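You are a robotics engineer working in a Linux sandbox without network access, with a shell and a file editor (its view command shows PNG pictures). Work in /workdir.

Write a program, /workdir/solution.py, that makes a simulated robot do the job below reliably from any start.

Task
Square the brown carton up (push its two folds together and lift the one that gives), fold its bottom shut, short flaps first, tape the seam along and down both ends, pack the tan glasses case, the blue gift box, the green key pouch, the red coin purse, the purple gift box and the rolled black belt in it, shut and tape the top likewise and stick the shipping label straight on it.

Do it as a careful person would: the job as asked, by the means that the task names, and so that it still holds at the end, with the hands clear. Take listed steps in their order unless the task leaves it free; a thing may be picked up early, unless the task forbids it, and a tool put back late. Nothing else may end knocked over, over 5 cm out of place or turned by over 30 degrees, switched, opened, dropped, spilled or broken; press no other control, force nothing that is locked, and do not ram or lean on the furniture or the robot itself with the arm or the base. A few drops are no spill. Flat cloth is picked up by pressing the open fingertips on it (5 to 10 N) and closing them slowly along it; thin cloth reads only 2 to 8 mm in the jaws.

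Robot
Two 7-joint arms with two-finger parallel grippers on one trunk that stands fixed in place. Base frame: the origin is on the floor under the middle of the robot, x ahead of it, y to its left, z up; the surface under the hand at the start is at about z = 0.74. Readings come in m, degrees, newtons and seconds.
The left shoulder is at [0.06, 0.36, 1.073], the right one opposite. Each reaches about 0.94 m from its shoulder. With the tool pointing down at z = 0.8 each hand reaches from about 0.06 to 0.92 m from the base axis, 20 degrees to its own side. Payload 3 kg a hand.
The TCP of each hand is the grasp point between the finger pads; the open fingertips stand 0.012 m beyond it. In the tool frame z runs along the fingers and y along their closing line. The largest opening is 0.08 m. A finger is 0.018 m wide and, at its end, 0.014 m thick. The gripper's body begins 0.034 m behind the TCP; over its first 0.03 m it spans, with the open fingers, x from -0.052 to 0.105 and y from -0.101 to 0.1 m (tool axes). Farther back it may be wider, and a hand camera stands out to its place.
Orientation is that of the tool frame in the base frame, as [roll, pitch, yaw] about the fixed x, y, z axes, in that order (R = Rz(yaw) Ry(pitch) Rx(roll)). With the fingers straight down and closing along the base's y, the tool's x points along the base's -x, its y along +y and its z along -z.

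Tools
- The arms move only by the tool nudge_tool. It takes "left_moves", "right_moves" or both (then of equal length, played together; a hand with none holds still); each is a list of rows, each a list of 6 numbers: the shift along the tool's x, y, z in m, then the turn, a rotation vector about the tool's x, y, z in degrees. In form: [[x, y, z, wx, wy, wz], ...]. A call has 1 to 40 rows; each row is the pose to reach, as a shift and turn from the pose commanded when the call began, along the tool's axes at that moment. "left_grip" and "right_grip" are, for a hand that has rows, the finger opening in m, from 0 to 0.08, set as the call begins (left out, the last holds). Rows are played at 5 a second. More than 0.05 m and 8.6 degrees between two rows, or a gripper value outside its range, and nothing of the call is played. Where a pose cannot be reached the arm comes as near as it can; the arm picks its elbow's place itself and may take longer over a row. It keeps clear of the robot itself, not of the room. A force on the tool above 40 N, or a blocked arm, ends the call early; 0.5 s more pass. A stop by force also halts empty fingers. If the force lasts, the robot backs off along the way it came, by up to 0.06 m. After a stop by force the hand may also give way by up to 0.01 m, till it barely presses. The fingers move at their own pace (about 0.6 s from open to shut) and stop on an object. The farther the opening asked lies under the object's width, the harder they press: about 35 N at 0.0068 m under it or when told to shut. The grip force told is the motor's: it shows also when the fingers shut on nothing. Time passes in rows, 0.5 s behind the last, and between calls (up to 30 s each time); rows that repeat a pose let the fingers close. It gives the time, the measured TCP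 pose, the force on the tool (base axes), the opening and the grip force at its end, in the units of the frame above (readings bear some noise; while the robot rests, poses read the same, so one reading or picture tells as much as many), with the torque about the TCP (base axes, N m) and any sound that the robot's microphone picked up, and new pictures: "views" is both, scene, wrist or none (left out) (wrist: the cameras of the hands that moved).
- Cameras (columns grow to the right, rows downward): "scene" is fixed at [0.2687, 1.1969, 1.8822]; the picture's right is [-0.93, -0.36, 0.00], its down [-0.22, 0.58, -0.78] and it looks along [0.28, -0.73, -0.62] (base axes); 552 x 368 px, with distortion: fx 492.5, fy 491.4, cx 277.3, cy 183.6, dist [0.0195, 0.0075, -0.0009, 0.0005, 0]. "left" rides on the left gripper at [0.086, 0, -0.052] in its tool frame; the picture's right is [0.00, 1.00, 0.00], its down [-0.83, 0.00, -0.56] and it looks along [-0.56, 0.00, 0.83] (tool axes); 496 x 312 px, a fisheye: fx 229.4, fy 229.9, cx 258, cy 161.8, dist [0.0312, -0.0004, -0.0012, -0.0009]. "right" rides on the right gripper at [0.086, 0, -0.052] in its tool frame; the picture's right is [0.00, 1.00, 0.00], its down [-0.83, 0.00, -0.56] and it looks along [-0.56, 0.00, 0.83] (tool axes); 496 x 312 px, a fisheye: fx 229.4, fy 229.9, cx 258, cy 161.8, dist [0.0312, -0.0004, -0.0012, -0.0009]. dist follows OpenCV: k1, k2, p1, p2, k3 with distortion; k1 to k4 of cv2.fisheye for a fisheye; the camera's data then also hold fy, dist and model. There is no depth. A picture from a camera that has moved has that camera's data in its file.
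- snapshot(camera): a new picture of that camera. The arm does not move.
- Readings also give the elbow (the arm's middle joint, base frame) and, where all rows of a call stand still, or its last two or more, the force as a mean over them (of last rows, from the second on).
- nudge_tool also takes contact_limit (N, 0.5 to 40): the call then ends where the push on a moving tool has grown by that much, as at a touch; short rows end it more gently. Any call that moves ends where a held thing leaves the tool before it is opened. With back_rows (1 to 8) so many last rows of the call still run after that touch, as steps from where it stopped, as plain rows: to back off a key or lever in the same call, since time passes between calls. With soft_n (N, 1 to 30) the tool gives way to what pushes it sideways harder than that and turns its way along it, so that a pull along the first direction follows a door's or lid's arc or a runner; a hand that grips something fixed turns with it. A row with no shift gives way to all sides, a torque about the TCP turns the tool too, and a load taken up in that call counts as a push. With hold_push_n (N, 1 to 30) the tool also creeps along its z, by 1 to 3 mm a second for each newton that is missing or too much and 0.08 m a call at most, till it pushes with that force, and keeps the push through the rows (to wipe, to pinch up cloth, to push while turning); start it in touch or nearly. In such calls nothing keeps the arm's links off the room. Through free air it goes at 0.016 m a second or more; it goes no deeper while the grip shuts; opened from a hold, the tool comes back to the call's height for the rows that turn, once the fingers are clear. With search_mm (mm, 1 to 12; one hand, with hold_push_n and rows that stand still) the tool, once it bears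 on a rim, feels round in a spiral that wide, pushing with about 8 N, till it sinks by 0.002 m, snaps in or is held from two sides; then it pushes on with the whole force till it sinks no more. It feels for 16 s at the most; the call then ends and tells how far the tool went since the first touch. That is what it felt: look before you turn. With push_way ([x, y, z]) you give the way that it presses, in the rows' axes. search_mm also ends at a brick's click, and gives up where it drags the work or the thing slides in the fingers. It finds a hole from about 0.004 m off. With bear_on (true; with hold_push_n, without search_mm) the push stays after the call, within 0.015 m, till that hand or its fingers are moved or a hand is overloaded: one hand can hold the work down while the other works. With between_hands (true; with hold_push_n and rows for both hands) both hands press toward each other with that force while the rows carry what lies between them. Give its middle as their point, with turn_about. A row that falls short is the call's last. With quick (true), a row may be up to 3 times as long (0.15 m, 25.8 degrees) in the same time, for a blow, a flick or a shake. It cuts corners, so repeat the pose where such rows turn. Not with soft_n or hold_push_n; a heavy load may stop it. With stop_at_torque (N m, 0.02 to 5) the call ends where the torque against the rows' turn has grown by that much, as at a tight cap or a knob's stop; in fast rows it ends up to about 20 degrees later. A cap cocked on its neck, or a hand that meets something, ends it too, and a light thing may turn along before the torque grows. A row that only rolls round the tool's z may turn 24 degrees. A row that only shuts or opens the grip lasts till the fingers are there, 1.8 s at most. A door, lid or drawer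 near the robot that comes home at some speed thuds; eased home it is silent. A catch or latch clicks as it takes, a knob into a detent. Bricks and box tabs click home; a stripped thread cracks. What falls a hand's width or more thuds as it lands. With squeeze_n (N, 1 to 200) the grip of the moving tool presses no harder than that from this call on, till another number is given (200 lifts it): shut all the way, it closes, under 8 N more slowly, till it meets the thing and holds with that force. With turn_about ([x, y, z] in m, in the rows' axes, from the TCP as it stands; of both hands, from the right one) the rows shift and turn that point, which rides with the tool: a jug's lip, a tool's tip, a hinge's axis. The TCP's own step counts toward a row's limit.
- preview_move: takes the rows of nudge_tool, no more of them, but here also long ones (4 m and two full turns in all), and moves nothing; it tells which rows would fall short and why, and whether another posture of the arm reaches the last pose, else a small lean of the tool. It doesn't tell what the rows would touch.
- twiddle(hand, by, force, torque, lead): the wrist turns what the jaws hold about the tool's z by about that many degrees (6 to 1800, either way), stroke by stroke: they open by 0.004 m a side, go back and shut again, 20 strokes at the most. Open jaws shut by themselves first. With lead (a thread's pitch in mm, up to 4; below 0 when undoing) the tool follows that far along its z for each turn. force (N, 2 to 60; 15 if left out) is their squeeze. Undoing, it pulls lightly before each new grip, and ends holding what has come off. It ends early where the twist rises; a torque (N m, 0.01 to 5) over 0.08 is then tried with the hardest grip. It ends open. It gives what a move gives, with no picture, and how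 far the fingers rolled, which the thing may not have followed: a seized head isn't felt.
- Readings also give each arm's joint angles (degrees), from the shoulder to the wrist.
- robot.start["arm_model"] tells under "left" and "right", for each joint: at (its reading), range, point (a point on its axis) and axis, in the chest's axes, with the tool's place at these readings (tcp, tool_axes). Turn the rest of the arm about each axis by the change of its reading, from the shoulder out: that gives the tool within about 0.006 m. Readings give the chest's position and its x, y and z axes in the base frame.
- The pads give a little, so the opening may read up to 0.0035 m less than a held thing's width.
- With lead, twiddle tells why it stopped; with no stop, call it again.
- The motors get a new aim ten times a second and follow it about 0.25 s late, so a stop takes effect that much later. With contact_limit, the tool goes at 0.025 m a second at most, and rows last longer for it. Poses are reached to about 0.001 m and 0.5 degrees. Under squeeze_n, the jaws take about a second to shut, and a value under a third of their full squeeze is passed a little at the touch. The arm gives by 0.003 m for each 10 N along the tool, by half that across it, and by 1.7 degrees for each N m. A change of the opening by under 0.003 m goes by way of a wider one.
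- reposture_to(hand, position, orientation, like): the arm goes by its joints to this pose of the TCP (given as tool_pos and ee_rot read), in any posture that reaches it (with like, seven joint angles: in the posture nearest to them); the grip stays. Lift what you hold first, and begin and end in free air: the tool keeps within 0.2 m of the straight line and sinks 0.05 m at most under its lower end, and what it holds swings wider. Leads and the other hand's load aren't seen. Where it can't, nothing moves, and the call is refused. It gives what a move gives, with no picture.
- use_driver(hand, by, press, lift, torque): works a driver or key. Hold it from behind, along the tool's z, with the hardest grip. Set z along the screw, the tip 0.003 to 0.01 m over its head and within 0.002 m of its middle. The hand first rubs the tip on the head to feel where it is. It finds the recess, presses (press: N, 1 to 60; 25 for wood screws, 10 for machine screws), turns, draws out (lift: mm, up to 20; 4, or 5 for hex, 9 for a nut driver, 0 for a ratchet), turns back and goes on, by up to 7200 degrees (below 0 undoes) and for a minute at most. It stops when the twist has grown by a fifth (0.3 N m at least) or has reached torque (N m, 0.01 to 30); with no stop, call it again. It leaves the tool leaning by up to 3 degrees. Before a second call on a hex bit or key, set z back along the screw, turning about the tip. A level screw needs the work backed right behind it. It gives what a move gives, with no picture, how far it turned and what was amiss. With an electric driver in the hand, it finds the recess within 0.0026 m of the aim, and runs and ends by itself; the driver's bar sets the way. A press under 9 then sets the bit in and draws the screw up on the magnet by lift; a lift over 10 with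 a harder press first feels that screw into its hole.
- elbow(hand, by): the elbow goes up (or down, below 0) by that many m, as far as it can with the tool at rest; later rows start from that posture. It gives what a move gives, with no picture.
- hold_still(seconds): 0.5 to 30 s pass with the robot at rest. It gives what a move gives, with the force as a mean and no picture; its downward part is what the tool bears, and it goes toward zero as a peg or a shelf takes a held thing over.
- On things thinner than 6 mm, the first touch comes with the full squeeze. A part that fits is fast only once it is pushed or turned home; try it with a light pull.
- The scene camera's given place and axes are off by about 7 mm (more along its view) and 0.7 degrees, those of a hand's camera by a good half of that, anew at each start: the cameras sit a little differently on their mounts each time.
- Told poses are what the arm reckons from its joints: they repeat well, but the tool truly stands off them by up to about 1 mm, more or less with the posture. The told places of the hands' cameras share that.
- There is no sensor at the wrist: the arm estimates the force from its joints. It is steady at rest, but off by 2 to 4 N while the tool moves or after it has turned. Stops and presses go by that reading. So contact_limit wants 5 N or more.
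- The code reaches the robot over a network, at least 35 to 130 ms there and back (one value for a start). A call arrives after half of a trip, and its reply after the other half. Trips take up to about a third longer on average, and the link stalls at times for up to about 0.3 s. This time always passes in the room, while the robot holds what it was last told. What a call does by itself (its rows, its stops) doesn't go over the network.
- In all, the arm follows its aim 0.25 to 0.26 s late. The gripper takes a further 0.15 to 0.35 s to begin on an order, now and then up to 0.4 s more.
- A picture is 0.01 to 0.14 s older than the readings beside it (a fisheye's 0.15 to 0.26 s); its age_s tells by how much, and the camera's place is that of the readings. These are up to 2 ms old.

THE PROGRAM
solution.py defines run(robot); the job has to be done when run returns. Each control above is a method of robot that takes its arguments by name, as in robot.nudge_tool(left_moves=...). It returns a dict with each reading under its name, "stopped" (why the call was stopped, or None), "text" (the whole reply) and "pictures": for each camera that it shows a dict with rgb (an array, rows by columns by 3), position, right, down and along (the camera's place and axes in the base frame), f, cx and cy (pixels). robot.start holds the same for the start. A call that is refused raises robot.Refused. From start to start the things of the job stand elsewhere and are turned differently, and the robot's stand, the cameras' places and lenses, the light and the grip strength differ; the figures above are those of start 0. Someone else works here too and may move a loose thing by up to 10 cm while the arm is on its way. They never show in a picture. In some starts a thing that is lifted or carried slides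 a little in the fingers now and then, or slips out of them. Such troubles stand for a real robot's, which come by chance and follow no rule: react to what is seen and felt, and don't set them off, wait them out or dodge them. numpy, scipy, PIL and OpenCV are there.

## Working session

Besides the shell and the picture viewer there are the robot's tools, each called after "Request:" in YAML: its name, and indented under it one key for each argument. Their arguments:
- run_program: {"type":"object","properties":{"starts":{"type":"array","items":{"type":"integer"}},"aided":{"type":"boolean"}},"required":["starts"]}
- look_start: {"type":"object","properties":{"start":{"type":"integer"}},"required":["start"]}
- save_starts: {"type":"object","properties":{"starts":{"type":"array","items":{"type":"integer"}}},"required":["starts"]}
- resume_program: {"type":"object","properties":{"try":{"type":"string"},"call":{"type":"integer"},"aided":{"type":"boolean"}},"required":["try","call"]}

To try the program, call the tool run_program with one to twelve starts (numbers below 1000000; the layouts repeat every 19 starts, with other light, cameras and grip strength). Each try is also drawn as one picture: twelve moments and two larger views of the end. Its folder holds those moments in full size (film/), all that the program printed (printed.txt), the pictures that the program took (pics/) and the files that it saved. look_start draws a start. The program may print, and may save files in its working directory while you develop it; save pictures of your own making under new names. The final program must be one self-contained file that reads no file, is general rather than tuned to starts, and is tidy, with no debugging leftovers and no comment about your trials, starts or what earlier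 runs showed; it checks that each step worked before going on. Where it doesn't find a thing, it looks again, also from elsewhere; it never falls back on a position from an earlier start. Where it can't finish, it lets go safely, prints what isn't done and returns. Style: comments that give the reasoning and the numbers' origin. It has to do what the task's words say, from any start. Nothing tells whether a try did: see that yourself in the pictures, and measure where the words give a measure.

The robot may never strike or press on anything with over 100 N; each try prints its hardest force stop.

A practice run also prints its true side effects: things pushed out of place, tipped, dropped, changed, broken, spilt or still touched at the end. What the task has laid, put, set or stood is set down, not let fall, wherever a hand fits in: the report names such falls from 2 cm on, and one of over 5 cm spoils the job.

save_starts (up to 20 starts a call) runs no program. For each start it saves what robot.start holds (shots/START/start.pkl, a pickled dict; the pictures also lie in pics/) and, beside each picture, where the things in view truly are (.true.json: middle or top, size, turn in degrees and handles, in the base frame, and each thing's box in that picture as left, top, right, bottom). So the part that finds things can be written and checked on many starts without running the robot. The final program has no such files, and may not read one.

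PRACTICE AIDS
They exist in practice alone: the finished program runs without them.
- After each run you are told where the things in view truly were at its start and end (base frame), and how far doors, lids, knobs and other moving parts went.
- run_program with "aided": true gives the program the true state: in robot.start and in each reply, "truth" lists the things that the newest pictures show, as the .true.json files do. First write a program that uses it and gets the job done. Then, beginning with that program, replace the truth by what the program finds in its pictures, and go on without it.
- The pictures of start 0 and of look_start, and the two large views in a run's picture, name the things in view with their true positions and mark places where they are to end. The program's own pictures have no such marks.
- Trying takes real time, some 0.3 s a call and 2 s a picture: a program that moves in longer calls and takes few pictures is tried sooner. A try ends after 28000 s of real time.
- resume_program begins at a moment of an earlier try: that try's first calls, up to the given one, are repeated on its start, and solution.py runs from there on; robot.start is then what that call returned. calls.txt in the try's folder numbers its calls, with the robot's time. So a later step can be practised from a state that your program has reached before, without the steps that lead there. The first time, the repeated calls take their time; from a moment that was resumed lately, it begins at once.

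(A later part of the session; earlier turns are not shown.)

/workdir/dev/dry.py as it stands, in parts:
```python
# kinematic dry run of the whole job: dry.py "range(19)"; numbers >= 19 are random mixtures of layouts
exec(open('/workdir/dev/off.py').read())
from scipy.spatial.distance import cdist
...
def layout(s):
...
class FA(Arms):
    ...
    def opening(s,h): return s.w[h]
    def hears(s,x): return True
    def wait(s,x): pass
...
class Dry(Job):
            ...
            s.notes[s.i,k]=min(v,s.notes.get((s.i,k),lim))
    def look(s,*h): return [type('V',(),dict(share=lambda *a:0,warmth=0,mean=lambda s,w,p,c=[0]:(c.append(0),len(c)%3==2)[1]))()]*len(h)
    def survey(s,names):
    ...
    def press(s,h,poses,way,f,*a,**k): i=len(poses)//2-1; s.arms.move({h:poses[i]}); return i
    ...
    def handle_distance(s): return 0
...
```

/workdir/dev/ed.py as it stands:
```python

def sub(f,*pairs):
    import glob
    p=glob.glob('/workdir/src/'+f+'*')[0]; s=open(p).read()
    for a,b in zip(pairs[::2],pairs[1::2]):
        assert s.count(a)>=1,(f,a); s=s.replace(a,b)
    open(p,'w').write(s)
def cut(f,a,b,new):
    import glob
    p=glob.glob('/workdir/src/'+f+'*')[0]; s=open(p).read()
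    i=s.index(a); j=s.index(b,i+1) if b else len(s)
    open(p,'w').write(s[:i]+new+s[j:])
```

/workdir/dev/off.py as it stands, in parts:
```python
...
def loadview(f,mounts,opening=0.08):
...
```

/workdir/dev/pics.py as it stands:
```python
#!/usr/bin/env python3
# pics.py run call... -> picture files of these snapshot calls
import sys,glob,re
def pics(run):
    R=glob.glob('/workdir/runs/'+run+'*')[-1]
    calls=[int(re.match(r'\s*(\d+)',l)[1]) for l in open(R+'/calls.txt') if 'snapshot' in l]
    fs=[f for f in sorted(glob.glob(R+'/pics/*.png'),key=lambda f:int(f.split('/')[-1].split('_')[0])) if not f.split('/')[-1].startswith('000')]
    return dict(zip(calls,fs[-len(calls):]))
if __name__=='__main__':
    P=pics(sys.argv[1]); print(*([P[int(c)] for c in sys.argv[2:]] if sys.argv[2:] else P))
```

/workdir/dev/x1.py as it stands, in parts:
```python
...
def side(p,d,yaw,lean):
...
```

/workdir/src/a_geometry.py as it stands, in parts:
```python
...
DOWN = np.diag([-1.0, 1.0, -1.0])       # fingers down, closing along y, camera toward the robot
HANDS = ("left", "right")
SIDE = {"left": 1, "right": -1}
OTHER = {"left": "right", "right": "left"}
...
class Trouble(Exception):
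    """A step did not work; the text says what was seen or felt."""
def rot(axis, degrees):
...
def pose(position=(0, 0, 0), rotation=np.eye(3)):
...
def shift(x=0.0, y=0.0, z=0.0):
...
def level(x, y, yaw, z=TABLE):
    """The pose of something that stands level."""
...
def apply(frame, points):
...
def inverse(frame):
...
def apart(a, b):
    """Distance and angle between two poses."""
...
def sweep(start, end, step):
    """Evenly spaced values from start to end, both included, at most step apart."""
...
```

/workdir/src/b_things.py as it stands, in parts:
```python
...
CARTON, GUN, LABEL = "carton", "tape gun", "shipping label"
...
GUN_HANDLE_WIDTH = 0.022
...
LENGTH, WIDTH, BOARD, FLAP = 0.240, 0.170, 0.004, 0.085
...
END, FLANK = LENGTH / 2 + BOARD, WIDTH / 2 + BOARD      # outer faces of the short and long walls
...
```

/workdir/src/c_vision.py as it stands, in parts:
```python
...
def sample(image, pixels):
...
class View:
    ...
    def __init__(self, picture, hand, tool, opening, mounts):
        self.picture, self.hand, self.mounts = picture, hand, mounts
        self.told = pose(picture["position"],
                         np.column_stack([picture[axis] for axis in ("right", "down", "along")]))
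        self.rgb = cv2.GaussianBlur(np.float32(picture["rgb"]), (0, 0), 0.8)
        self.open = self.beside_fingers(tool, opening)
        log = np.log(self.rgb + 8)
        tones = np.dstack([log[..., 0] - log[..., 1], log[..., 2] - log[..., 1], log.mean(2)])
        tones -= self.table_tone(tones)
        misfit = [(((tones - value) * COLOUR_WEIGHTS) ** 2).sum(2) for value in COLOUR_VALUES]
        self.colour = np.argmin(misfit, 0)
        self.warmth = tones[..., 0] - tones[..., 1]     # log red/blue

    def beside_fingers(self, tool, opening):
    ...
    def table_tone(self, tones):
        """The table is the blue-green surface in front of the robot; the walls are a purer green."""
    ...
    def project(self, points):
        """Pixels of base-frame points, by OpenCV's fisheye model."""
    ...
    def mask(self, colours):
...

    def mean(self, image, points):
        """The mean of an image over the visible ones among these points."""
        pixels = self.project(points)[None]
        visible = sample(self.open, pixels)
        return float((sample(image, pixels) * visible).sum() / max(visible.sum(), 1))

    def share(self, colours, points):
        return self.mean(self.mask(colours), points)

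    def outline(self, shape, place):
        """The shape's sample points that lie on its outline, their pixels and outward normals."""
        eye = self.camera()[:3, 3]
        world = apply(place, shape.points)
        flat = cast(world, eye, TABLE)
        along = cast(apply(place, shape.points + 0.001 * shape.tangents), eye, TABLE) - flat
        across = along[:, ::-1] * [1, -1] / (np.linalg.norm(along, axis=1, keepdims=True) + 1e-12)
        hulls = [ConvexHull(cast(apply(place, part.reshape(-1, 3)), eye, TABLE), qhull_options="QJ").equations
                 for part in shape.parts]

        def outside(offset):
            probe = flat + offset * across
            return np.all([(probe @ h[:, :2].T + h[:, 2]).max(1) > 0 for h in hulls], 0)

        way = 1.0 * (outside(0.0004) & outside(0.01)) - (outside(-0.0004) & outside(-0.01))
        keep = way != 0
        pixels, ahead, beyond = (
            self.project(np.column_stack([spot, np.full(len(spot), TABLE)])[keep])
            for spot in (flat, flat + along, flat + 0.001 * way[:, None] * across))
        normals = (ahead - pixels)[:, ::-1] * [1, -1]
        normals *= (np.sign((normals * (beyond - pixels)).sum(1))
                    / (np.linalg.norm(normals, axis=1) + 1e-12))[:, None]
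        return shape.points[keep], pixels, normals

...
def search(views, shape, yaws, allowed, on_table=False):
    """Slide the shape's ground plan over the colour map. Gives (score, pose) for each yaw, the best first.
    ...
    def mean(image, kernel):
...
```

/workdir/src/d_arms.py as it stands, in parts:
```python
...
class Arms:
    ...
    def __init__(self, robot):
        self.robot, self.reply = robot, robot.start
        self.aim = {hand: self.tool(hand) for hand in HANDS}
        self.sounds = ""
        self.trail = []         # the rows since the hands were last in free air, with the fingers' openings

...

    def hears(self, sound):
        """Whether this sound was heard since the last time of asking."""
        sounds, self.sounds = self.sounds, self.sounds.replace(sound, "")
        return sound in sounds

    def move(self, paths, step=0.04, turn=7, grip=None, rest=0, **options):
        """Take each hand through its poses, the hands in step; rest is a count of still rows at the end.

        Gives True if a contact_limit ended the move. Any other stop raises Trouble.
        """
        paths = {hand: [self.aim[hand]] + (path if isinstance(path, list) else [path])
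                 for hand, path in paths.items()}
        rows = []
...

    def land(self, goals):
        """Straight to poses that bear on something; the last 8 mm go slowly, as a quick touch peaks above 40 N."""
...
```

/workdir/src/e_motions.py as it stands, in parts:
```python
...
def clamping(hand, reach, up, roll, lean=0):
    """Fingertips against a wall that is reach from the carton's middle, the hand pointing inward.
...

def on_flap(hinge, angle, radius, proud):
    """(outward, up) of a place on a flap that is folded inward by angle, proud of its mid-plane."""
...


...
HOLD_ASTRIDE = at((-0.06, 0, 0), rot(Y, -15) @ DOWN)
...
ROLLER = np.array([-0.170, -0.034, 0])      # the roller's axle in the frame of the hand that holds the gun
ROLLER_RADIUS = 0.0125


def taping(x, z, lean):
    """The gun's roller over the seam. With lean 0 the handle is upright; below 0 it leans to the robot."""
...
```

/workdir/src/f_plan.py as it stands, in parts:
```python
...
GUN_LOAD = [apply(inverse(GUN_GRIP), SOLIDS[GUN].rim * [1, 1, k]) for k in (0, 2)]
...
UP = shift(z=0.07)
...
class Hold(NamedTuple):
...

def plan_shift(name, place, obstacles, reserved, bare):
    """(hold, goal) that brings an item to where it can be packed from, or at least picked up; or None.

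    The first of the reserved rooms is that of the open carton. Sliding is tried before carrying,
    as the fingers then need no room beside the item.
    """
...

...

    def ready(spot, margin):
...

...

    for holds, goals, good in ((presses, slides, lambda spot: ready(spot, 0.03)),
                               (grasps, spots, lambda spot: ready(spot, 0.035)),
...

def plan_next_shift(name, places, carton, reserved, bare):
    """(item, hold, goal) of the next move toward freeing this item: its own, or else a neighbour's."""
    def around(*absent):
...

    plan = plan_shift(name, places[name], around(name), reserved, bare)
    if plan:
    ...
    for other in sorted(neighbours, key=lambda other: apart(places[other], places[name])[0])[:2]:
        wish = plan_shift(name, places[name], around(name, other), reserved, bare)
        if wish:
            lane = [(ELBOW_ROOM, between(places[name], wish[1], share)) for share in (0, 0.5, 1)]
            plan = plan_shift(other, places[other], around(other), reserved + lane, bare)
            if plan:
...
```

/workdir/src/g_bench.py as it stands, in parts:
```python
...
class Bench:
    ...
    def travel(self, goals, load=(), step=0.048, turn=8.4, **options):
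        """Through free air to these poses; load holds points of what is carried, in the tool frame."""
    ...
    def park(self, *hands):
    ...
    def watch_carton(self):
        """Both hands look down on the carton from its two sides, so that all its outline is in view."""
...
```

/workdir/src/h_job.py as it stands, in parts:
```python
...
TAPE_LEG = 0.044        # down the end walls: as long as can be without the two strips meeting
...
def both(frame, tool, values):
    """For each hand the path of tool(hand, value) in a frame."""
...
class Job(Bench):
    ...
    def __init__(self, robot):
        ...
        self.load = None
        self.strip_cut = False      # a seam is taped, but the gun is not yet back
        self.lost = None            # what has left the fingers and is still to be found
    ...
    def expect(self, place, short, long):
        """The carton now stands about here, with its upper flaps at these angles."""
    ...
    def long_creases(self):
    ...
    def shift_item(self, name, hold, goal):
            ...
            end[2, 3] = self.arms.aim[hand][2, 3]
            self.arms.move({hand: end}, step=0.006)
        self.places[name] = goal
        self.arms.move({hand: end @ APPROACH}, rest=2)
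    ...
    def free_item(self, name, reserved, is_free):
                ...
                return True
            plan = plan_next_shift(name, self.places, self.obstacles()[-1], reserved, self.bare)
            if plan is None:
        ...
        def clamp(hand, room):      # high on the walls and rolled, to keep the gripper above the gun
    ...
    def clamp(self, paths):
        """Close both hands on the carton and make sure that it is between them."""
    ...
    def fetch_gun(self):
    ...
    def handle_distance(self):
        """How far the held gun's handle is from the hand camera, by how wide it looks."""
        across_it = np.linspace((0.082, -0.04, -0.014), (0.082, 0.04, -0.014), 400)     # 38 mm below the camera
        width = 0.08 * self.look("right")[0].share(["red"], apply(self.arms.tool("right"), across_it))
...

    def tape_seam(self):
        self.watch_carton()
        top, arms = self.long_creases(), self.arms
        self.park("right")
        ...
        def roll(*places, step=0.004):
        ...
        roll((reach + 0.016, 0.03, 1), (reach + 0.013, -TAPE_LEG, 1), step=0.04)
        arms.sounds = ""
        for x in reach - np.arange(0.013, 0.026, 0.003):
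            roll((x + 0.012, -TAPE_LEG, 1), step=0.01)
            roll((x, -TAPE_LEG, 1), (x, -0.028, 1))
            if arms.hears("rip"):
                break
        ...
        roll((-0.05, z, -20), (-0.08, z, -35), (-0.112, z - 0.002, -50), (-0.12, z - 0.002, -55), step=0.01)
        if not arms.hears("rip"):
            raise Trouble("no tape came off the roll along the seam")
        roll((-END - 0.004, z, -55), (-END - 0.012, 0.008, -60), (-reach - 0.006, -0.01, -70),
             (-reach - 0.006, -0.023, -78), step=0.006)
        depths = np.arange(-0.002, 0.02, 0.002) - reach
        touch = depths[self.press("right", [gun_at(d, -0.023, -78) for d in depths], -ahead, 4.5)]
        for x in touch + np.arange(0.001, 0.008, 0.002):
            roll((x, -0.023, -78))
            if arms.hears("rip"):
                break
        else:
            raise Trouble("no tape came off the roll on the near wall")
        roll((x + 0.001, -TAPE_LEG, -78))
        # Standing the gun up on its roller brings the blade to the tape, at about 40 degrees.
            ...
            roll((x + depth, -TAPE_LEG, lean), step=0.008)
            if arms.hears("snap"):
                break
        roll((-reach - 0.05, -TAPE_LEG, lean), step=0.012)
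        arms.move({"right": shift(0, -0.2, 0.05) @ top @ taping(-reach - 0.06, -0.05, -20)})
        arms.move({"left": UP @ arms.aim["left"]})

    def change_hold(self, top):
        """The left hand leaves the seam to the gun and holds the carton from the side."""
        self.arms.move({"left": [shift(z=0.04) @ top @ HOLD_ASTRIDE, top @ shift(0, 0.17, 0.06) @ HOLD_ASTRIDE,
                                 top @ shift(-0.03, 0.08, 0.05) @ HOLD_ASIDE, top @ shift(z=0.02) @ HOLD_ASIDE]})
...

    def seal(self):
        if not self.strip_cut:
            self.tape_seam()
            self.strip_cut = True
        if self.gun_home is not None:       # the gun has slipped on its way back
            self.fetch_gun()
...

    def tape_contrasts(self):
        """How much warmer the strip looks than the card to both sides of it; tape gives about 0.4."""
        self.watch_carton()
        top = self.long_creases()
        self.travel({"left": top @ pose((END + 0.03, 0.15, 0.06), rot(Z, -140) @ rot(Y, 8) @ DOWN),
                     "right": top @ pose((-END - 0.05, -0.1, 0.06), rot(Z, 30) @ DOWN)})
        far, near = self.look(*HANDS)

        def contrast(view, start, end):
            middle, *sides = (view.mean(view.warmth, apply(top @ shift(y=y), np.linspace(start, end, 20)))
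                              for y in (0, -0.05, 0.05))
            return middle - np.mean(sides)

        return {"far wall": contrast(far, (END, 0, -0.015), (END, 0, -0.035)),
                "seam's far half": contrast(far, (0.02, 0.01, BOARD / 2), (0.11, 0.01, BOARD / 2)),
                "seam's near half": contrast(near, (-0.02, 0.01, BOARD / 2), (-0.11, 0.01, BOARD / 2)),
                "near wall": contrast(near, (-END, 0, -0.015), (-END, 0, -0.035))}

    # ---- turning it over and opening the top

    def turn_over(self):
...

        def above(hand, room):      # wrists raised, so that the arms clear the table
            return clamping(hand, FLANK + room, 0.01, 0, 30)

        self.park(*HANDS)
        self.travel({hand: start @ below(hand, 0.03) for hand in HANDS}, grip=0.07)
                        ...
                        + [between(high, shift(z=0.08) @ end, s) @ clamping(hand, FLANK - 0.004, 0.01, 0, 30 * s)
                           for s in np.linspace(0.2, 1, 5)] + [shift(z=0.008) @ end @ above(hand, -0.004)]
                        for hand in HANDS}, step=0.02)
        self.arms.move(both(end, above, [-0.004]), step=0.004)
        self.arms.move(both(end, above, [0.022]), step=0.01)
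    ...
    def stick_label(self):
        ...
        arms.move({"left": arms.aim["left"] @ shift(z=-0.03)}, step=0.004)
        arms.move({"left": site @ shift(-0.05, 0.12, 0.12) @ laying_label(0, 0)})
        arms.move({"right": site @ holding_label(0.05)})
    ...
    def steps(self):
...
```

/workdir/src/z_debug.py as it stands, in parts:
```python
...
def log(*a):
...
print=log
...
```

View /workdir/v/a.png

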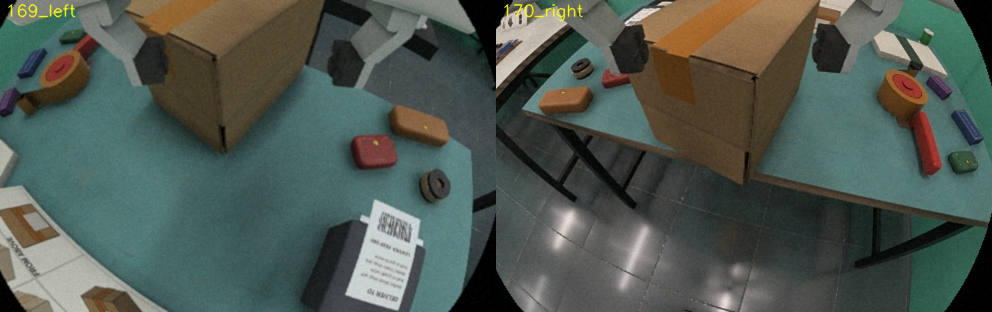

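```bash
cd /workdir; cat > /tmp/e.py <<'EOF'
exec(open('/workdir/dev/ed.py').read())
sub('c_','''        self.warmth = tones[..., 0] - tones[..., 1]     # log red/blue
''','',
'''        tones -= self.table_tone(tones)
        misfit = [(((tones - value)''','''        self.tones = tones - self.table_tone(tones)
        misfit = [(((self.tones - value)''')
cut('c_','    def mean(self, image, points):','    def outline(','''    def share(self, colours, points):
        """The share of the visible ones among these points that show one of the colours."""
        pixels = self.project(points)[None]
        visible = sample(self.open, pixels)
        return float((sample(self.mask(colours), pixels) * visible).sum() / max(visible.sum(), 1))

    def tones_along(self, frame, start, end):
        """The tones at 400 points on a line that is given in a frame."""
        return sample(self.tones, self.project(apply(frame, np.linspace(start, end, 400)))[None])[0]

''')
cut('h_','        across_it = np.linspace','    def tape_seam','''        view, shares = self.look("right")[0], []
        for x in np.linspace(0.076, 0.088, 7):      # lines 80 mm long and 38 mm below the camera
            redness = view.tones_along(self.arms.tool("right"), (x, -0.04, -0.014), (x, 0.04, -0.014))[:, 0]
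            shares.append(np.mean(redness > np.percentile(redness, 88) - 0.45))
        return 0.038 * GUN_HANDLE_WIDTH / (0.08 * np.median(shares))

''')
cut('h_','    def tape_contrasts','    # ---- turning it over','''    def tape_contrasts(self):
        """By how much the strip's log red/blue exceeds that of the card beside it; tape gives about 0.5."""
        self.watch_carton()
        top = self.long_creases()
        hand = "left" if top[1, 3] > 0.05 else "right"      # the one that is nearer to the far wall
        self.travel({hand: top @ level(END, 0, -130 * SIDE[hand], 0) @ pose((-0.05, 0, 0.06), rot(Y, 10) @ DOWN),
                     OTHER[hand]: top @ pose((-END - 0.05, 0, 0.1), DOWN)})
        far, near = self.look(hand, OTHER[hand])

        def contrast(view, start, end):
            middle, *sides = (np.mean(view.tones_along(top @ shift(y=y), start, end) @ (1, -1, 0)) for y in (0, -0.05, 0.05))
            return middle - np.mean(sides)

        return {"far wall": contrast(far, (END, 0, -0.015), (END, 0, -0.035)),
                "seam's far half": contrast(near, (0.02, 0, BOARD / 2), (0.1, 0, BOARD / 2)),
                "seam's near half": contrast(near, (-0.02, 0, BOARD / 2), (-0.11, 0, BOARD / 2)),
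                "near wall": contrast(near, (-END, 0, -0.015), (-END, 0, -0.035))}

''')
EOF
python3 /tmp/e.py; sed -i "s/dict(share=lambda \*a:0,warmth=0,mean=lambda s,w,p,c=\[0\]:(c.append(0),len(c)%3==2)\[1\]))/dict(share=lambda *a:0,tones_along=lambda s,f,a,b,c=[0]:np.array([(c.append(0),len(c)%3==2)[1],0,0])))/" dev/dry.py
cat > dev/t7.py <<'EOF'
exec(open('/workdir/dev/off.py').read())
from pics import pics
class J(Job):
    def __init__(s,f):
        s.v=loadview(f,{h:np.zeros(6) for h in HANDS},.022); s.arms=type('A',(),dict(tool=lambda a,h: s.v.told@inverse(_C)))()
    def look(s,h): return [s.v]
for R in sorted(glob.glob('/workdir/runs/06[0-9]*')):
    R=R.split('/')[-1]; P=pics(R); o=[]; L=open('/workdir/runs/%s/log.txt'%R).read().split('\n')
    for i,l in enumerate(L):
        if l.startswith('droop'):
            c=int(re.search(r'c(\d+) t',[x for x in L[i-2:i] if ' t' in x][-1])[1]); ks=sorted(P); k=ks.index(c+1)
            a,b=(J(P[q]).handle_distance() for q in ks[k-1:k+1]); o.append('%.0f:%.1f(%.1f)'%(a*1000,np.degrees((a-b)/.082),float(l.split()[1])))
    print(R,*o)
# visibility of the tape samples
v=loadview(P[2],{h:np.zeros(6) for h in HANDS}); T=v.told@inverse(_C)
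for tool,lines in ((level(END,0,-130,0)@pose((-0.05,0,0.06),rot(Y,10)@DOWN),[((END,0,-.015),(END,0,-.035))]),(pose((-END-.05,0,.1),DOWN),[((.02,0,0),(.1,0,0)),((-.02,0,0),(-.11,0,0)),((-END,0,-.015),(-END,0,-.035))])):
    D=cv2.distanceTransform(np.pad(np.uint8(v.open),1)[:],cv2.DIST_L2,3)[1:-1,1:-1]
    for a,b in lines: print([int(sample(D,v.project(apply(T@inverse(tool)@shift(y=y),np.linspace(a,b,9)))[None]).min()) for y in(0,-.05,.05)])
EOF
python3 dev/t7.py
```

```text
060_start133 43:0.6(-1.9) 42:2.2(0.1) 43:0.9(-1.3)
060_start137
060_start140 44:1.3(-0.7)
060_start143 44:1.3(-0.7) 45:1.3(-0.8)
061_start156 44:0.9(-1.3)
061_start159 44:0.3(-1.3)
062_start175 43:1.5(0.2) 44:0.6(-1.1)
062_start178 43:0.6(-0.7) 43:0.9(-1.0)
063_start153 42:0.3(-0.2) 42:0.0(-1.1) 41:0.0(-0.7) 41:0.0(-0.3)
063_start155 38:0.7(-0.1) 37:1.3(0.5) 37:1.3(0.3) 39:1.2(0.2) 38:0.7(-0.2)
063_start161 45:1.3(-0.5) 46:0.7(-1.1) 46:1.7(0.2) 45:1.0(-0.4) 45:2.2(0.5)
063_start169 30:1.2(44.0) 31:0.5(19.9) 31:0.6(61.1) 29:1.5(23.8) 31:0.9(130.4)
[72, 37, 47]
[16, 16, 16]
[53, 27, 26]
[92, 46, 46]
```

```bash
cd /workdir; sed -n '/^STEP 7.*@148/,/^STEP 7.*@205/p' runs/063_start161/log.txt | grep -E ' w2[0-9]|droop|LOC' | cut -c1-120; for r in runs/063*; do echo $r; awk '/^STEP 7/{printf "\n"} / rip| snap$|snap,/{ if ($0 ~ /w2/) {s=$0; sub(/.* w[0-9.]+ /,"",s); gsub(/rip/,"r",s); gsub(/, /,"",s); printf "%s ", s}}' $r/log.txt; echo; done
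```

```text
LOC carton (649 16 -14.1) err(3 1 -1) off 1 f0.87
LOC tape (685 -242 -3.5) off 3 f0.96
 c159 t446 |R 684 -242 769 F-1,0,0 w24 
 c160 t447 |R 697 -243 769 F-1,1,0 w24 
 c161 t448 |R 697 -243 770 F0,0,0 w22 T0.0,0.1,-0.2 w22.1 
 c163 t451 |R 697 -242 819 F0,-1,-5 w22 T0.1,0.3,-0.1 w22.1 
 c164 t459 |R 814 -252 1127 F0,-2,-7 w22 T0.3,-0.1,-0.0 w21.9 
droop -1.1
 c166 t461 |R 830 -30 1054 F-2,-4,-7 w22 T-0.0,-0.0,-0.2 w21.9 
 c167 t462 |R 817 -26 1052 F1,-3,-7 w22 T0.1,-0.1,0.1 w21.9 
 c168 t464 |R 806 -24 1070 F5,-4,-8 w22 T-0.0,-0.9,-0.1 w22.3 rip
 c169 t466 |R 804 -24 1093 F4,-4,-8 w23 T-0.0,-0.9,-0.1 w22.6 rip
 c170 t470 |R 790 -19 1119 F0,-2,-6 w22 T0.2,-0.0,-0.0 w22.1 
 c171 t471 |R 790 -19 1118 F-1,-2,-7 w22 T0.2,-0.1,-0.1 w22.1 
 c172 t472 |R 789 -19 1116 F-2,-2,-5 w22 T0.1,0.0,-0.2 w22.1 
 c173 t474 |R 789 -19 1114 F0,-2,-5 w22 T0.1,-0.0,0.0 w22.1 
 c174 t475 |R 789 -19 1114 F0,-2,-6 w22 T0.2,-0.1,0.0 w22.1 
 c175 t476 |R 790 -19 1112 F0,-4,-6 w22 T0.1,-0.1,0.1 w22.1 
 c176 t477 |R 790 -19 1112 F-1,-4,-6 w22 T0.1,-0.1,-0.0 w22.1 
 c177 t478 |R 790 -19 1111 F-1,-3,-6 w22 T0.1,-0.1,0.0 w22.1 
 c178 t479 |R 790 -19 1110 F-1,-3,-3 w22 T0.1,-0.0,-0.1 w22.1 
 c179 t481 |R 790 -19 1110 F0,-3,0 w22 T0.1,0.0,-0.0 w22.1 rip
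 c180 t483 |R 721 -1 1110 F1,-2,2 w22 T0.1,-0.1,-0.1 w22.1 rip, rip
 c183 t497 |R 417 77 1064 F2,-1,-1 w22 T0.1,-0.3,0.3 w22.1 rip, rip, rip, rip, rip
 c184 t502 |R 357 92 974 F2,-1,-4 w22 T0.1,0.4,0.2 w21.9 
 c185 t503 |R 357 92 975 F1,-1,-4 w22 T0.1,0.4,0.1 w21.9 
 c186 t504 |R 361 91 974 F2,-1,-6 w22 T0.2,0.3,0.2 w21.9 
 c187 t506 |R 363 90 974 F2,-1,-6 w22 T0.3,0.3,0.1 w21.9 
 c188 t507 |R 364 90 974 F0,-1,-6 w22 T0.4,0.5,0.1 w21.9 
 c189 t508 |R 366 90 974 F-1,0,-6 w22 T0.3,0.7,0.1 w21.9 
 c190 t509 |R 367 90 974 F-3,-1,-5 w22 T0.2,0.7,0.1 w21.9 
 c191 t510 |R 368 90 974 F-5,-1,-6 w22 T0.3,0.8,0.1 w22.1 
 c192 t511 |R 369 90 974 F-6,-1,-5 w22 T0.3,0.8,0.1 w22.1 
 c193 t511 |R 372 89 974 F-6,-1,-4 w22 T0.3,0.9,0.1 w22.1 
 c194 t512 |R 373 89 974 F-6,-1,-4 w22 T0.2,0.9,0.3 w22.1 
 c195 t518 |R 497 -147 1109 F0,-3,-6 w22 T0.0,0.2,-0.2 w22.1 rip, rip
 c196 t524 |R 688 -241 879 F0,-1,-4 w22 T0.0,0.1,-0.0 w21.9 snap
 c197 t527 |R 689 -242 781 F-1,-1,-2 w22 T-0.1,-0.3,0.0 w22.1 
 c198 t528 |R 689 -242 770 F1,1,2 w22 T-0.2,0.2,0.1 w22.1 
LOC carton (670 16 -2.2) err(4 3 -1) off 33 f0.91
runs/063_start153

r r r rr rrrrr r r snap 
r r r rr rrrrr r r snap 
r r r rr rrrrrr r r snap 
r r r rr rrrrr r r snap 

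runs/063_start155

r r r rr rrrr r r snap 
r r r rr rrrrr r r snap 
r r r rr rrrrr r r snap 
r r r rr rrrrr r r snap 
r r r rr rrrrr r r snap 
runs/063_start161

r r r rr rrrrrr r r snap 
r r r rr rrrrr rr snap 



runs/063_start169
```

```bash
cd /workdir; cat > /tmp/e.py <<'EOF'
exec(open('/workdir/dev/ed.py').read())
sub('h_','np.percentile(redness, 88) - 0.45','np.percentile(redness, (25, 88)).mean()',
'''            roll((x, -0.023, -78))
            if arms.hears("rip"):
                break
        else:
            raise Trouble("no tape came off the roll on the near wall")
''','''            roll((x, -0.023, -78))
            if "rip" in arms.sounds:
                break
''',
'''            if arms.hears("snap"):
                break
''','''            if "snap" in arms.sounds:
                break
''',
'''        arms.move({"left": UP @ arms.aim["left"]})

''','''        arms.move({"left": UP @ arms.aim["left"]})
        if "rip" not in arms.sounds or "snap" not in arms.sounds:
            raise Trouble("the tape was not heard to take on the near wall and to be cut")

''',
'''        if not arms.hears("rip"):
            raise Trouble("no tape came off the roll along the seam")
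''','''        if "rip" not in arms.sounds:
            raise Trouble("no tape came off the roll along the seam")
''',
'if arms.hears("rip"):','if "rip" in arms.sounds:',
'''        depths = np.arange(-0.002, 0.02, 0.002) - reach
''','''        arms.sounds = ""
        depths = np.arange(-0.002, 0.02, 0.002) - reach
''',
'''    def tape_seam(self):
        self.watch_carton()
''','''    def bring_to_station(self):
        """Slide the carton back if it has been dragged off the place where the gun reaches both ends."""
        self.watch_carton()
        if np.dot(apart(self.places[CARTON], self.station), (1, 0.002)) > 0.025:
            start, end = (place @ shift(z=self.middle) for place in (self.places[CARTON], self.station))
            self.park(*HANDS)
            self.travel({hand: start @ clamping_low(hand, 0.022) for hand in HANDS}, grip=0.07)
            self.clamp(both(start, clamping_low, [-0.004]))
            self.arms.move(both(end, clamping_low, [-0.004, 0.022]), step=0.01, turn=3)
            self.places[CARTON] = self.station
            self.park(*HANDS)
            self.watch_carton()

    def tape_seam(self):
        self.bring_to_station()
''',
'''        def above(hand, room):      # wrists raised, so that the arms clear the table
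            return clamping(hand, FLANK + room, 0.01, 0, 30)

''','','end @ above(hand, -0.004)','end @ clamping_low(hand, -0.004)','both(end, above,','both(end, clamping_low,',
'''            self.arms.move({hand: end}, step=0.006)
''','''            if self.arms.move({hand: end}, step=0.01, contact_limit=25):    # it rocks and wedges under the fingers
                self.wedging.add(name)
                end, goal = self.arms.aim[hand], shift(*(self.arms.aim[hand] - start)[:2, 3]) @ self.places[name]
''',
'reserved, self.bare)','reserved, self.bare, self.wedging)',
'''        self.strip_cut = False      #''','''        self.wedging = set()        # the items that would not slide
        self.strip_cut = False      #''')
cut('d_','    def hears(self, sound):','    def move(','')
sub('d_','''        self.sounds = ""
''','''        self.sounds = ""        # what was heard since this was last emptied
''')
sub('f_','def plan_shift(name, place, obstacles, reserved, bare):','def plan_shift(name, place, obstacles, reserved, bare, wedging):',
'''as the fingers then need no room beside the item.''','''as the fingers then need no room beside the item, unless it is one of those that have wedged.''',
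'((presses, slides, lambda spot: ready(spot, 0.03)),','(([] if name in wedging else presses, slides, lambda spot: ready(spot, 0.03)),',
'def plan_next_shift(name, places, carton, reserved, bare):','def plan_next_shift(name, places, carton, reserved, bare, wedging):',
'around(name), reserved, bare)','around(name), reserved, bare, wedging)','around(name, other), reserved, bare)','around(name, other), reserved, bare, wedging)','reserved + lane, bare)','reserved + lane, bare, wedging)')
EOF
python3 /tmp/e.py; python3 dev/t7.py | head -12; sed -i 's/    def hears(s,x): return True/    sounds=property(lambda s:"rip snap",lambda s,v:0)/' dev/dry.py; sed -n '/    def tape_seam/,/def change_hold/p' src/h_job.py | wc -l
```

```text
060_start133 42:0.0(-1.9) 41:1.4(0.1) 42:0.3(-1.3)
060_start137
060_start140 44:3.1(-0.7)
060_start143 44:6.3(-0.7) 44:2.4(-0.8)
061_start156 43:0.3(-1.3)
061_start159 43:-0.3(-1.3)
062_start175 43:1.4(0.2) 43:0.0(-1.1)
062_start178 42:0.0(-0.7) 42:0.6(-1.0)
063_start153 41:5.7(-0.2) 41:0.0(-1.1) 41:0.8(-0.7) 41:6.1(-0.3)
063_start155 37:1.9(-0.1) 37:1.3(0.5) 36:1.2(0.3) 38:3.4(0.2) 37:1.9(-0.2)
063_start161 44:0.6(-0.5) 45:0.0(-1.1) 45:1.0(0.2) 44:0.6(-0.4) 44:1.6(0.5)
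063_start169 30:1.1(44.0) 30:1.0(19.9) 30:0.7(61.1) 29:1.4(23.8) 31:1.1(130.4)
70
```

```bash
cd /workdir; cat > /tmp/e.py <<'EOF'
exec(open('/workdir/dev/ed.py').read())
sub('h_','np.percentile(redness, (25, 88)).mean()))','np.percentile(redness, 88) - 0.45))     # card is 0.6 less red')
sub('e_','''def on_flap(hinge''','''def clamping_low(hand, room):
    """At a long wall, with the wrists raised so that the arms clear the table."""
    return clamping(hand, FLANK + room, 0.01, 0, 30)


def on_flap(hinge''',
'''ROLLER_RADIUS = 0.0125
''','''ROLLER_RADIUS = 0.0125
ON_WALL = END + ROLLER_RADIUS               # the axle's distance from the middle as the roller meets an end wall
''')
cut('h_','    def tape_seam(self):','    def change_hold','''    def raise_gun(self):
        """Stand the gun up to the right of the far wall, from where it can pass behind the left hand.

        While it is level its weight nearly turns it between the pads, so it is carried gently, and a
        turn is allowed for if it is more than the 3 degrees by which the measure may be off.
        """
        lying_flat = self.handle_distance()
        self.arms.move({"right": shift(z=0.05) @ self.arms.aim["right"]}, step=0.007)
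        beside = shift(-0.02, -0.22) @ self.long_creases() @ taping(ON_WALL + 0.02, 0.03, 0)
        self.travel({"right": beside}, GUN_LOAD, 0.016, 5)
        droop = np.degrees((lying_flat - self.handle_distance()) / 0.082)
        if abs(droop) > 12:
            raise Trouble("the tape gun has turned in the fingers")
        self.droop = droop if abs(droop) > 3 else 0

    def gun_at(self, x, z, lean):
        return self.long_creases() @ taping(x, z, lean) @ pose(rotation=rot(Y, -self.droop))

    def roll(self, *places, step=0.004):
        self.arms.move({"right": [self.gun_at(*place) for place in places]}, step=step, turn=5)

    def tape_far_wall(self):
        self.roll((ON_WALL + 0.016, 0.03, 1), (ON_WALL + 0.013, -TAPE_LEG, 1), step=0.04)
        self.arms.sounds = ""
        # Arm and carton give about 13 mm before the tape's end takes; a softer try leaves no mark.
        for x in ON_WALL - np.arange(0.013, 0.026, 0.003):
            self.roll((x + 0.012, -TAPE_LEG, 1), step=0.01)
            self.roll((x, -TAPE_LEG, 1), (x, -0.028, 1))
            if "rip" in self.arms.sounds:
                break
        else:
            raise Trouble("no tape came off the roll on the far wall")
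        self.roll((x - 0.002, -0.025, 1), (x - 0.003, -0.004, 1))

    def tape_seam(self):
        # Round both edges the roller stays clear of the card, where it would catch; the tape wraps by itself.
        self.roll((ON_WALL, 0, 1), (END + 0.011, 0.008, 1), (END + 0.005, 0.016, 1),
                  (END - 0.004, 0.02, 1), (END - 0.014, 0.021, 0))
        heights = np.arange(0.018, 0.002, -0.001)
        z = heights[self.press("right", [self.gun_at(END - 0.014, height, 0) for height in heights], Z, 5)]
        self.roll((0.04, z, 0), step=0.008)
        self.expect(self.places[CARTON], None, None)
        self.change_hold()
        self.arms.sounds = ""
        # The arm cannot fold up enough to keep the gun upright, so it leans more and more.
        self.roll((-0.05, z, -20), (-0.08, z, -35), (-0.112, z - 0.002, -50), (-0.12, z - 0.002, -55), step=0.01)
        if "rip" not in self.arms.sounds:
            raise Trouble("no tape came off the roll along the seam")
        self.roll((-END - 0.004, z, -55), (-END - 0.012, 0.008, -60), (-ON_WALL - 0.006, -0.01, -70),
                  (-ON_WALL - 0.006, -0.023, -78), step=0.006)

    def tape_near_wall(self):
        arms, top = self.arms, self.long_creases()
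        arms.sounds = ""
        depths = np.arange(-0.002, 0.02, 0.002) - ON_WALL
        touch = depths[self.press("right", [self.gun_at(x, -0.023, -78) for x in depths], -top[:3, 0], 4.5)]
        for x in touch + np.arange(0.001, 0.008, 0.002):
            self.roll((x, -0.023, -78))
            if "rip" in arms.sounds:
                break
        self.roll((x + 0.001, -TAPE_LEG, -78))
        # Standing the gun up on its roller brings the blade to the tape, at about 40 degrees.
        self.roll(*[(x, -TAPE_LEG, lean) for lean in sweep(-78, -46, 4)], step=0.02)
        for depth, lean in product((0, 0.003, 0.006), (-42, -38)):
            self.roll((x + depth, -TAPE_LEG, lean), step=0.008)
            if "snap" in arms.sounds:
                break
        self.roll((-ON_WALL - 0.05, -TAPE_LEG, lean), step=0.012)
        arms.move({"right": shift(0, -0.2, 0.05) @ top @ taping(-ON_WALL - 0.06, -0.05, -20)})
        arms.move({"left": UP @ arms.aim["left"]})
        if "rip" not in arms.sounds or "snap" not in arms.sounds:
            raise Trouble("the tape was not heard to take on the near wall and to be cut")

''')
sub('h_','''    def change_hold(self, top):
        """The left hand leaves the seam to the gun and holds the carton from the side."""
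''','''    def change_hold(self):
        """The left hand leaves the seam to the gun and holds the carton from the side."""
        top = self.long_creases()
''','''            self.tape_seam()
            self.strip_cut = True
''','''            self.bring_to_station()
            self.park("right")
            self.travel({"left": shift(z=0.11) @ self.long_creases() @ HOLD_ASTRIDE}, grip=0.08)
            self.arms.land({"left": self.long_creases() @ HOLD_ASTRIDE})
            self.fetch_gun()
            self.raise_gun()
            self.tape_far_wall()
            self.tape_seam()
            self.tape_near_wall()
            self.strip_cut = True
''','''    def seal(self):
''','''    def seal(self):
        """One strip: up the far wall, along the seam toward the robot, and down the near wall."""
''','''        self.strip_cut = False      #''','''        self.droop = 0              # by how much the gun has turned in the fingers
        self.strip_cut = False      #''')
EOF
python3 /tmp/e.py; OMP_NUM_THREADS=1 python3 dev/dry.py "range(24)" | grep -v 'sh[0-9] *$'; src/mk.py 24
```

```text
4 st0.16 sh3 7:arms@tape_contrasts452 -21, 8:arms@turn_over469 -21, 21:arms@tape_contrasts452 3, 22:arms@stick_label597 3 
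5 st0.07 sh2 7:arms@tape_contrasts452 -2, 8:arms@turn_over469 -2 
7 st0.12 sh2 7:arms@tape_contrasts452 -5, 8:arms@turn_over469 -5 
8 st0.04 sh2 7:r j4@tape_contrasts452 2 
10 st-0.00 sh2 17:l shipping@pick94 0 
14 st0.04 sh2 7:r j4@tape_contrasts452 2 
17 st0.05 sh4 7:r SHORT@tape_contrasts452 -39, 7:r j4@tape_contrasts452 0 
19 st-0.00 sh1 12:r j7@approach76 2, 12:r j7@pick85 2, 12:r j7@pick86 2, 12:r j7@pick94 2, 12:r j7@pack535 3 
21 st0.05 sh3 7:r SHORT@tape_contrasts452 -39, 7:r j4@tape_contrasts452 0 
22 st-0.00 sh3 16:r j7@pack535 5 
23 st0.04 sh0 7:r j4@tape_contrasts452 2 
```

```bash
cd /workdir; cat > /tmp/e.py <<'EOF'
exec(open('/workdir/dev/ed.py').read())
cut('h_','''        hand = "left" if top[1, 3] > 0.05''','''        def contrast(''','''        hand = "left" if top[1, 3] > 0.025 else "right"     # the one that is nearer to the far wall
        self.park(OTHER[hand])
        self.travel({hand: top @ level(END, 0, -130 * SIDE[hand], 0) @ pose((-0.05, 0, 0.05), rot(Y, 15) @ DOWN)})
        far, = self.look(hand)
        self.travel({hand: top @ pose((-END - 0.05, 0, 0.1), DOWN)})
        near, = self.look(hand)
        self.park(hand)

''')
EOF
python3 /tmp/e.py; sed -i 's/pose((-0.05,0,0.06),rot(Y,10)/pose((-0.05,0,0.05),rot(Y,15)/' dev/t7.py; python3 dev/t7.py | tail -4; OMP_NUM_THREADS=1 python3 dev/dry.py "range(24)" | grep -v 'sh[0-9] *$'; src/mk.py 24
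```

```text
[59, 29, 39]
[16, 16, 16]
[53, 27, 26]
[92, 46, 46]
4 st0.16 sh3 22:l SHORT@stick_label618 -13, 22:l j1@stick_label618 0, 22:l SHORT@stick_label620 -5, 22:l j1@stick_label620 0 
10 st-0.00 sh2 17:l shipping@pick94 0 
22 st-0.00 sh3 16:r j7@pack538 5 
```

```bash
cd /workdir; cat > /tmp/t.py <<'EOF'
exec(open('/workdir/dev/dry.py').read().split("if __name__")[0])
play=FA.play
def p(s,rows,opt):
    r=play(s,rows,opt)
    if s.job.i==22 and 'left' in rows[0]:
        f=sys._getframe(1)
        while 'h_job' not in f.f_code.co_filename: f=f.f_back
        print(f.f_lineno,np.int32(s.q['left']),np.int32(s.aim['left'][:3,3]*1000))
    return r
FA.play=p
j=Dry(layout(4))
for j.i,(t,f) in enumerate(j.steps()): f()
EOF
python3 /tmp/t.py
```

```text
600 [  1   0   0 124   0  56 -78] [ 591  349 1040]
587 [ -12   40   -2   74    6   55 -114] [809 541 980]
589 [ -28   48   18   97   24    3 -141] [791 543 824]
590 [ -25   50   15   92   23    5 -138] [811 541 825]
592 [ -26   48   16   94   23    5 -139] [805 542 835]
592 [ -26   48   16   95   24    5 -139] [802 542 839]
592 [ -26   47   16   96   24    5 -139] [801 542 841]
593 [ -30   42   19  102   25    4 -141] [778 545 859]
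594 [ -28   31   16  105   24   12 -136] [772 546 951]
604 [ 47   4 -25 131 -33  12 -43] [ 622  115 1030]
611 [ 49  15 -31 131 -42   1 -31] [622 115 950]
612 [ 71  31 -53 136 -48 -15 -15] [578 119 872]
617 [ 77  25 -59 140 -49 -12 -16] [561 121 896]
618 [ 164    9 -155  156  -22   -3  -62] [542 244 991]
620 [ 140   10 -144  126    6   61   -7] [ 560  380 1080]
```

```bash
cd /workdir; sed -i 's/site @ shift(-0.05, 0.12, 0.12) @ laying_label(0, 0)/site @ shift(-0.03, 0.03, 0.12) @ laying_label(0, 0)/' src/h_job.py; python3 /tmp/t.py | tail -2; OMP_NUM_THREADS=1 python3 dev/dry.py "[4,7,5,17,2,9]" | grep -v 'sh[0-9] *$'; src/mk.py 24
```

```text
618 [ 93  -7 -75 142 -70  13 -14] [552 153 991]
620 [ 72 -25 -68 125 -25  66  17] [ 560  380 1080]
```

Request:
run_program:
  starts: [153,169]
  aided: true

```text
start 153: the program ran to its end; ended at 1541 s after 622 calls; force stops 1, the hardest at 40 N; side effects: none; picture: runs/064_start153/film.png
truly, at the start (base frame, m): tan glasses case middle [0.614, 0.364, 0.756], turned -32.0 degrees; brown carton inside top [0.686, 0.086, 0.828], turned -88.0 degrees; blue gift box middle [0.786, -0.384, 0.751], turned 0.0 degrees; green key pouch middle [0.627, -0.434, 0.751], turned 93.0 degrees; red coin purse middle [0.825, 0.293, 0.752], turned -173.0 degrees; purple gift box middle [0.922, -0.465, 0.754], turned -127.0 degrees; rolled black belt middle [0.628, 0.246, 0.755], turned -6.0 degrees; shipping label middle [0.79, 0.422, 0.815], turned -105.0 degrees; brown carton back bottom flap middle [0.643, -0.085, 0.752], turned to 0.0 degrees (shut 90.0, open 0.0); brown carton left bottom flap middle [0.64, 0.12, 0.749], turned to 0.0 degrees (shut 90.0, open 0.0); red tape gun middle [0.731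, -0.266, 0.769], turned -4.0 degrees; brown carton back wall middle [0.737, -0.082, 0.752], turned to 178.0 degrees (shut 90.0, open 0.0); brown carton front bottom flap middle [0.637, 0.084, 0.742], turned to 0.0 degrees (shut 90.0, open 0.0); brown carton left wall middle [0.73, 0.123, 0.749], turned to 2.0 degrees (shut 90.0, open 0.0); brown carton back top flap middle [0.831, -0.078, 0.752], turned to 0.0 degrees (shut 90.0, open 0.0); label feeder middle [0.816, 0.415, 0.777], turned -105.0 degrees
truly, at the end (base frame, m): brown carton middle [0.629, -0.088, 0.792], turned 167.0 degrees; shipping label middle [0.637, -0.047, 0.845], turned -102.0 degrees; red tape gun middle [0.726, -0.266, 0.769], turned -3.0 degrees; label feeder middle [0.816, 0.415, 0.777], turned -105.0 degrees; brown carton front top flap middle [0.639, -0.046, 0.843], turned to 90.2 degrees (shut 90.0, open 0.0); brown carton back top flap middle [0.654, 0.04, 0.843], turned to 90.1 degrees (shut 90.0, open 0.0); brown carton back wall middle [0.663, 0.082, 0.792], turned to 91.6 degrees (shut 90.0, open 0.0); brown carton right top flap middle [0.57, 0.016, 0.839], turned to 89.9 degrees (shut 90.0, open 0.0)
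truly, parts that move: brown carton back bottom flap turns from 90 (shut) to 0 (open) degrees: 0 at the start, 0 to 90.2 on the way, 90 at the end; brown carton left bottom flap turns from 90 (shut) to 0 (open) degrees: 0 at the start, 0 to 148.3 on the way, 89.7 at the end; brown carton back wall turns from 90 (shut) to 0 (open) degrees: 178 at the start, 47.4 to 178 on the way, 91.6 at the end; brown carton front bottom flap turns from 90 (shut) to 0 (open) degrees: 0 at the start, -0.3 to 90.3 on the way, 90 at the end; brown carton left wall turns from 90 (shut) to 0 (open) degrees: 2 at the start, 2 to 132.6 on the way, 88.4 at the end; brown carton back top flap turns from 90 (shut) to 0 (open) degrees: 0 at the start, -68.1 to 90.3 on the way, 90.1 at the end; brown carton left top flap turns from 90 (shut) to 0 (open) degrees: 0 at the start, -68.6 to 142.8 on the way, 89.9 at the end; brown carton front top flap turns from 90 (shut) to 0 (open) degrees: 0 at the start, -67.6 to 90.3 on the way, 90.2 at the end

start 169: the program ran to its end; ended at 648 s after 236 calls; force stops 0; side effects: none; picture: runs/064_start169/film.png
truly, at the start (base frame, m): brown carton middle [0.707, 0.202, 0.742], turned -95.0 degrees; tan glasses case middle [0.674, 0.571, 0.756], turned -76.0 degrees; brown carton inside top [0.662, 0.206, 0.828], turned -95.0 degrees; blue gift box middle [0.893, -0.335, 0.751], turned 131.0 degrees; green key pouch middle [0.629, -0.357, 0.751], turned 39.0 degrees; red coin purse middle [0.938, 0.274, 0.752], turned -107.0 degrees; purple gift box middle [0.747, -0.323, 0.754], turned -83.0 degrees; rolled black belt middle [0.69, 0.435, 0.755], turned -145.0 degrees; shipping label middle [0.857, 0.453, 0.815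], turned -75.0 degrees; brown carton left bottom flap middle [0.62, 0.245, 0.749], turned to 0.0 degrees (shut 90.0, open 0.0); brown carton front bottom flap middle [0.613, 0.21, 0.742], turned to 0.0 degrees (shut 90.0, open 0.0); brown carton left wall middle [0.71, 0.237, 0.749], turned to 2.0 degrees (shut 90.0, open 0.0); brown carton back bottom flap middle [0.599, 0.041, 0.752], turned to 0.0 degrees (shut 90.0, open 0.0); brown carton left top flap middle [0.799, 0.229, 0.749], turned to 0.0 degrees (shut 90.0, open 0.0); brown carton front top flap middle [0.8, 0.194, 0.742], turned to 0.0 degrees (shut 90.0, open 0.0); brown carton back wall middle [0.692, 0.033, 0.752], turned to 178.0 degrees (shut 90.0, open 0.0)
truly, at the end (base frame, m): brown carton middle [0.532, 0.051, 0.792], turned 87.0 degrees; tan glasses case middle [0.674, 0.571, 0.756], turned -76.0 degrees; brown carton inside top [0.619, 0.047, 0.748], turned 87.0 degrees; blue gift box middle [0.618, 0.14, 0.758], turned 0.0 degrees; green key pouch middle [0.629, -0.357, 0.751], turned 39.0 degrees; red coin purse middle [0.963, 0.328, 0.752], turned -106.0 degrees; purple gift box middle [0.747, -0.323, 0.754], turned -83.0 degrees; rolled black belt middle [0.69, 0.435, 0.755], turned -145.0 degrees; shipping label middle [0.857, 0.453, 0.815], turned -75.0 degrees; brown carton right top flap middle [0.625, 0.195, 0.875], turned to -32.8 degrees (shut 90.0, open 0.0); brown carton left top flap middle [0.613, -0.095, 0.875], turned to -32.9 degrees (shut 90.0, open 0.0); brown carton right wall middle [0.625, 0.172, 0.792], turned to 87.7 degrees (shut 90.0, open 0.0); brown carton front top flap middle [0.509, 0.052, 0.879], turned to -32.7 degrees (shut 90.0, open 0.0); brown carton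 back top flap middle [0.729, 0.048, 0.88], turned to -32.3 degrees (shut 90.0, open 0.0); brown carton right bottom flap middle [0.625, 0.129, 0.746], turned to 89.9 degrees (shut 90.0, open 0.0); brown carton left wall middle [0.613, -0.072, 0.792], turned to 87.7 degrees (shut 90.0, open 0.0)
truly, parts that move: brown carton left bottom flap turns from 90 (shut) to 0 (open) degrees: 0 at the start, 0 to 150.3 on the way, 89.9 at the end; brown carton front bottom flap turns from 90 (shut) to 0 (open) degrees: 0 at the start, -0.2 to 90.3 on the way, 90.2 at the end; brown carton left wall turns from 90 (shut) to 0 (open) degrees: 2 at the start, 2 to 132.1 on the way, 87.7 at the end; brown carton back bottom flap turns from 90 (shut) to 0 (open) degrees: 0 at the start, 0 to 90.3 on the way, 90.1 at the end; brown carton left top flap turns from 90 (shut) to 0 (open) degrees: 0 at the start, -68.2 to 0 on the way, -32.9 at the end; brown carton front top flap turns from 90 (shut) to 0 (open) degrees: 0 at the start, -68.1 to 1.9 on the way, -32.7 at the end; brown carton back wall turns from 90 (shut) to 0 (open) degrees: 178 at the start, 47.9 to 178 on the way, 92.3 at the end; brown carton back top flap turns from 90 (shut) to 0 (open) degrees: 0 at the start, -67.4 to 1.2 on the way, -32.3 at the end
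```

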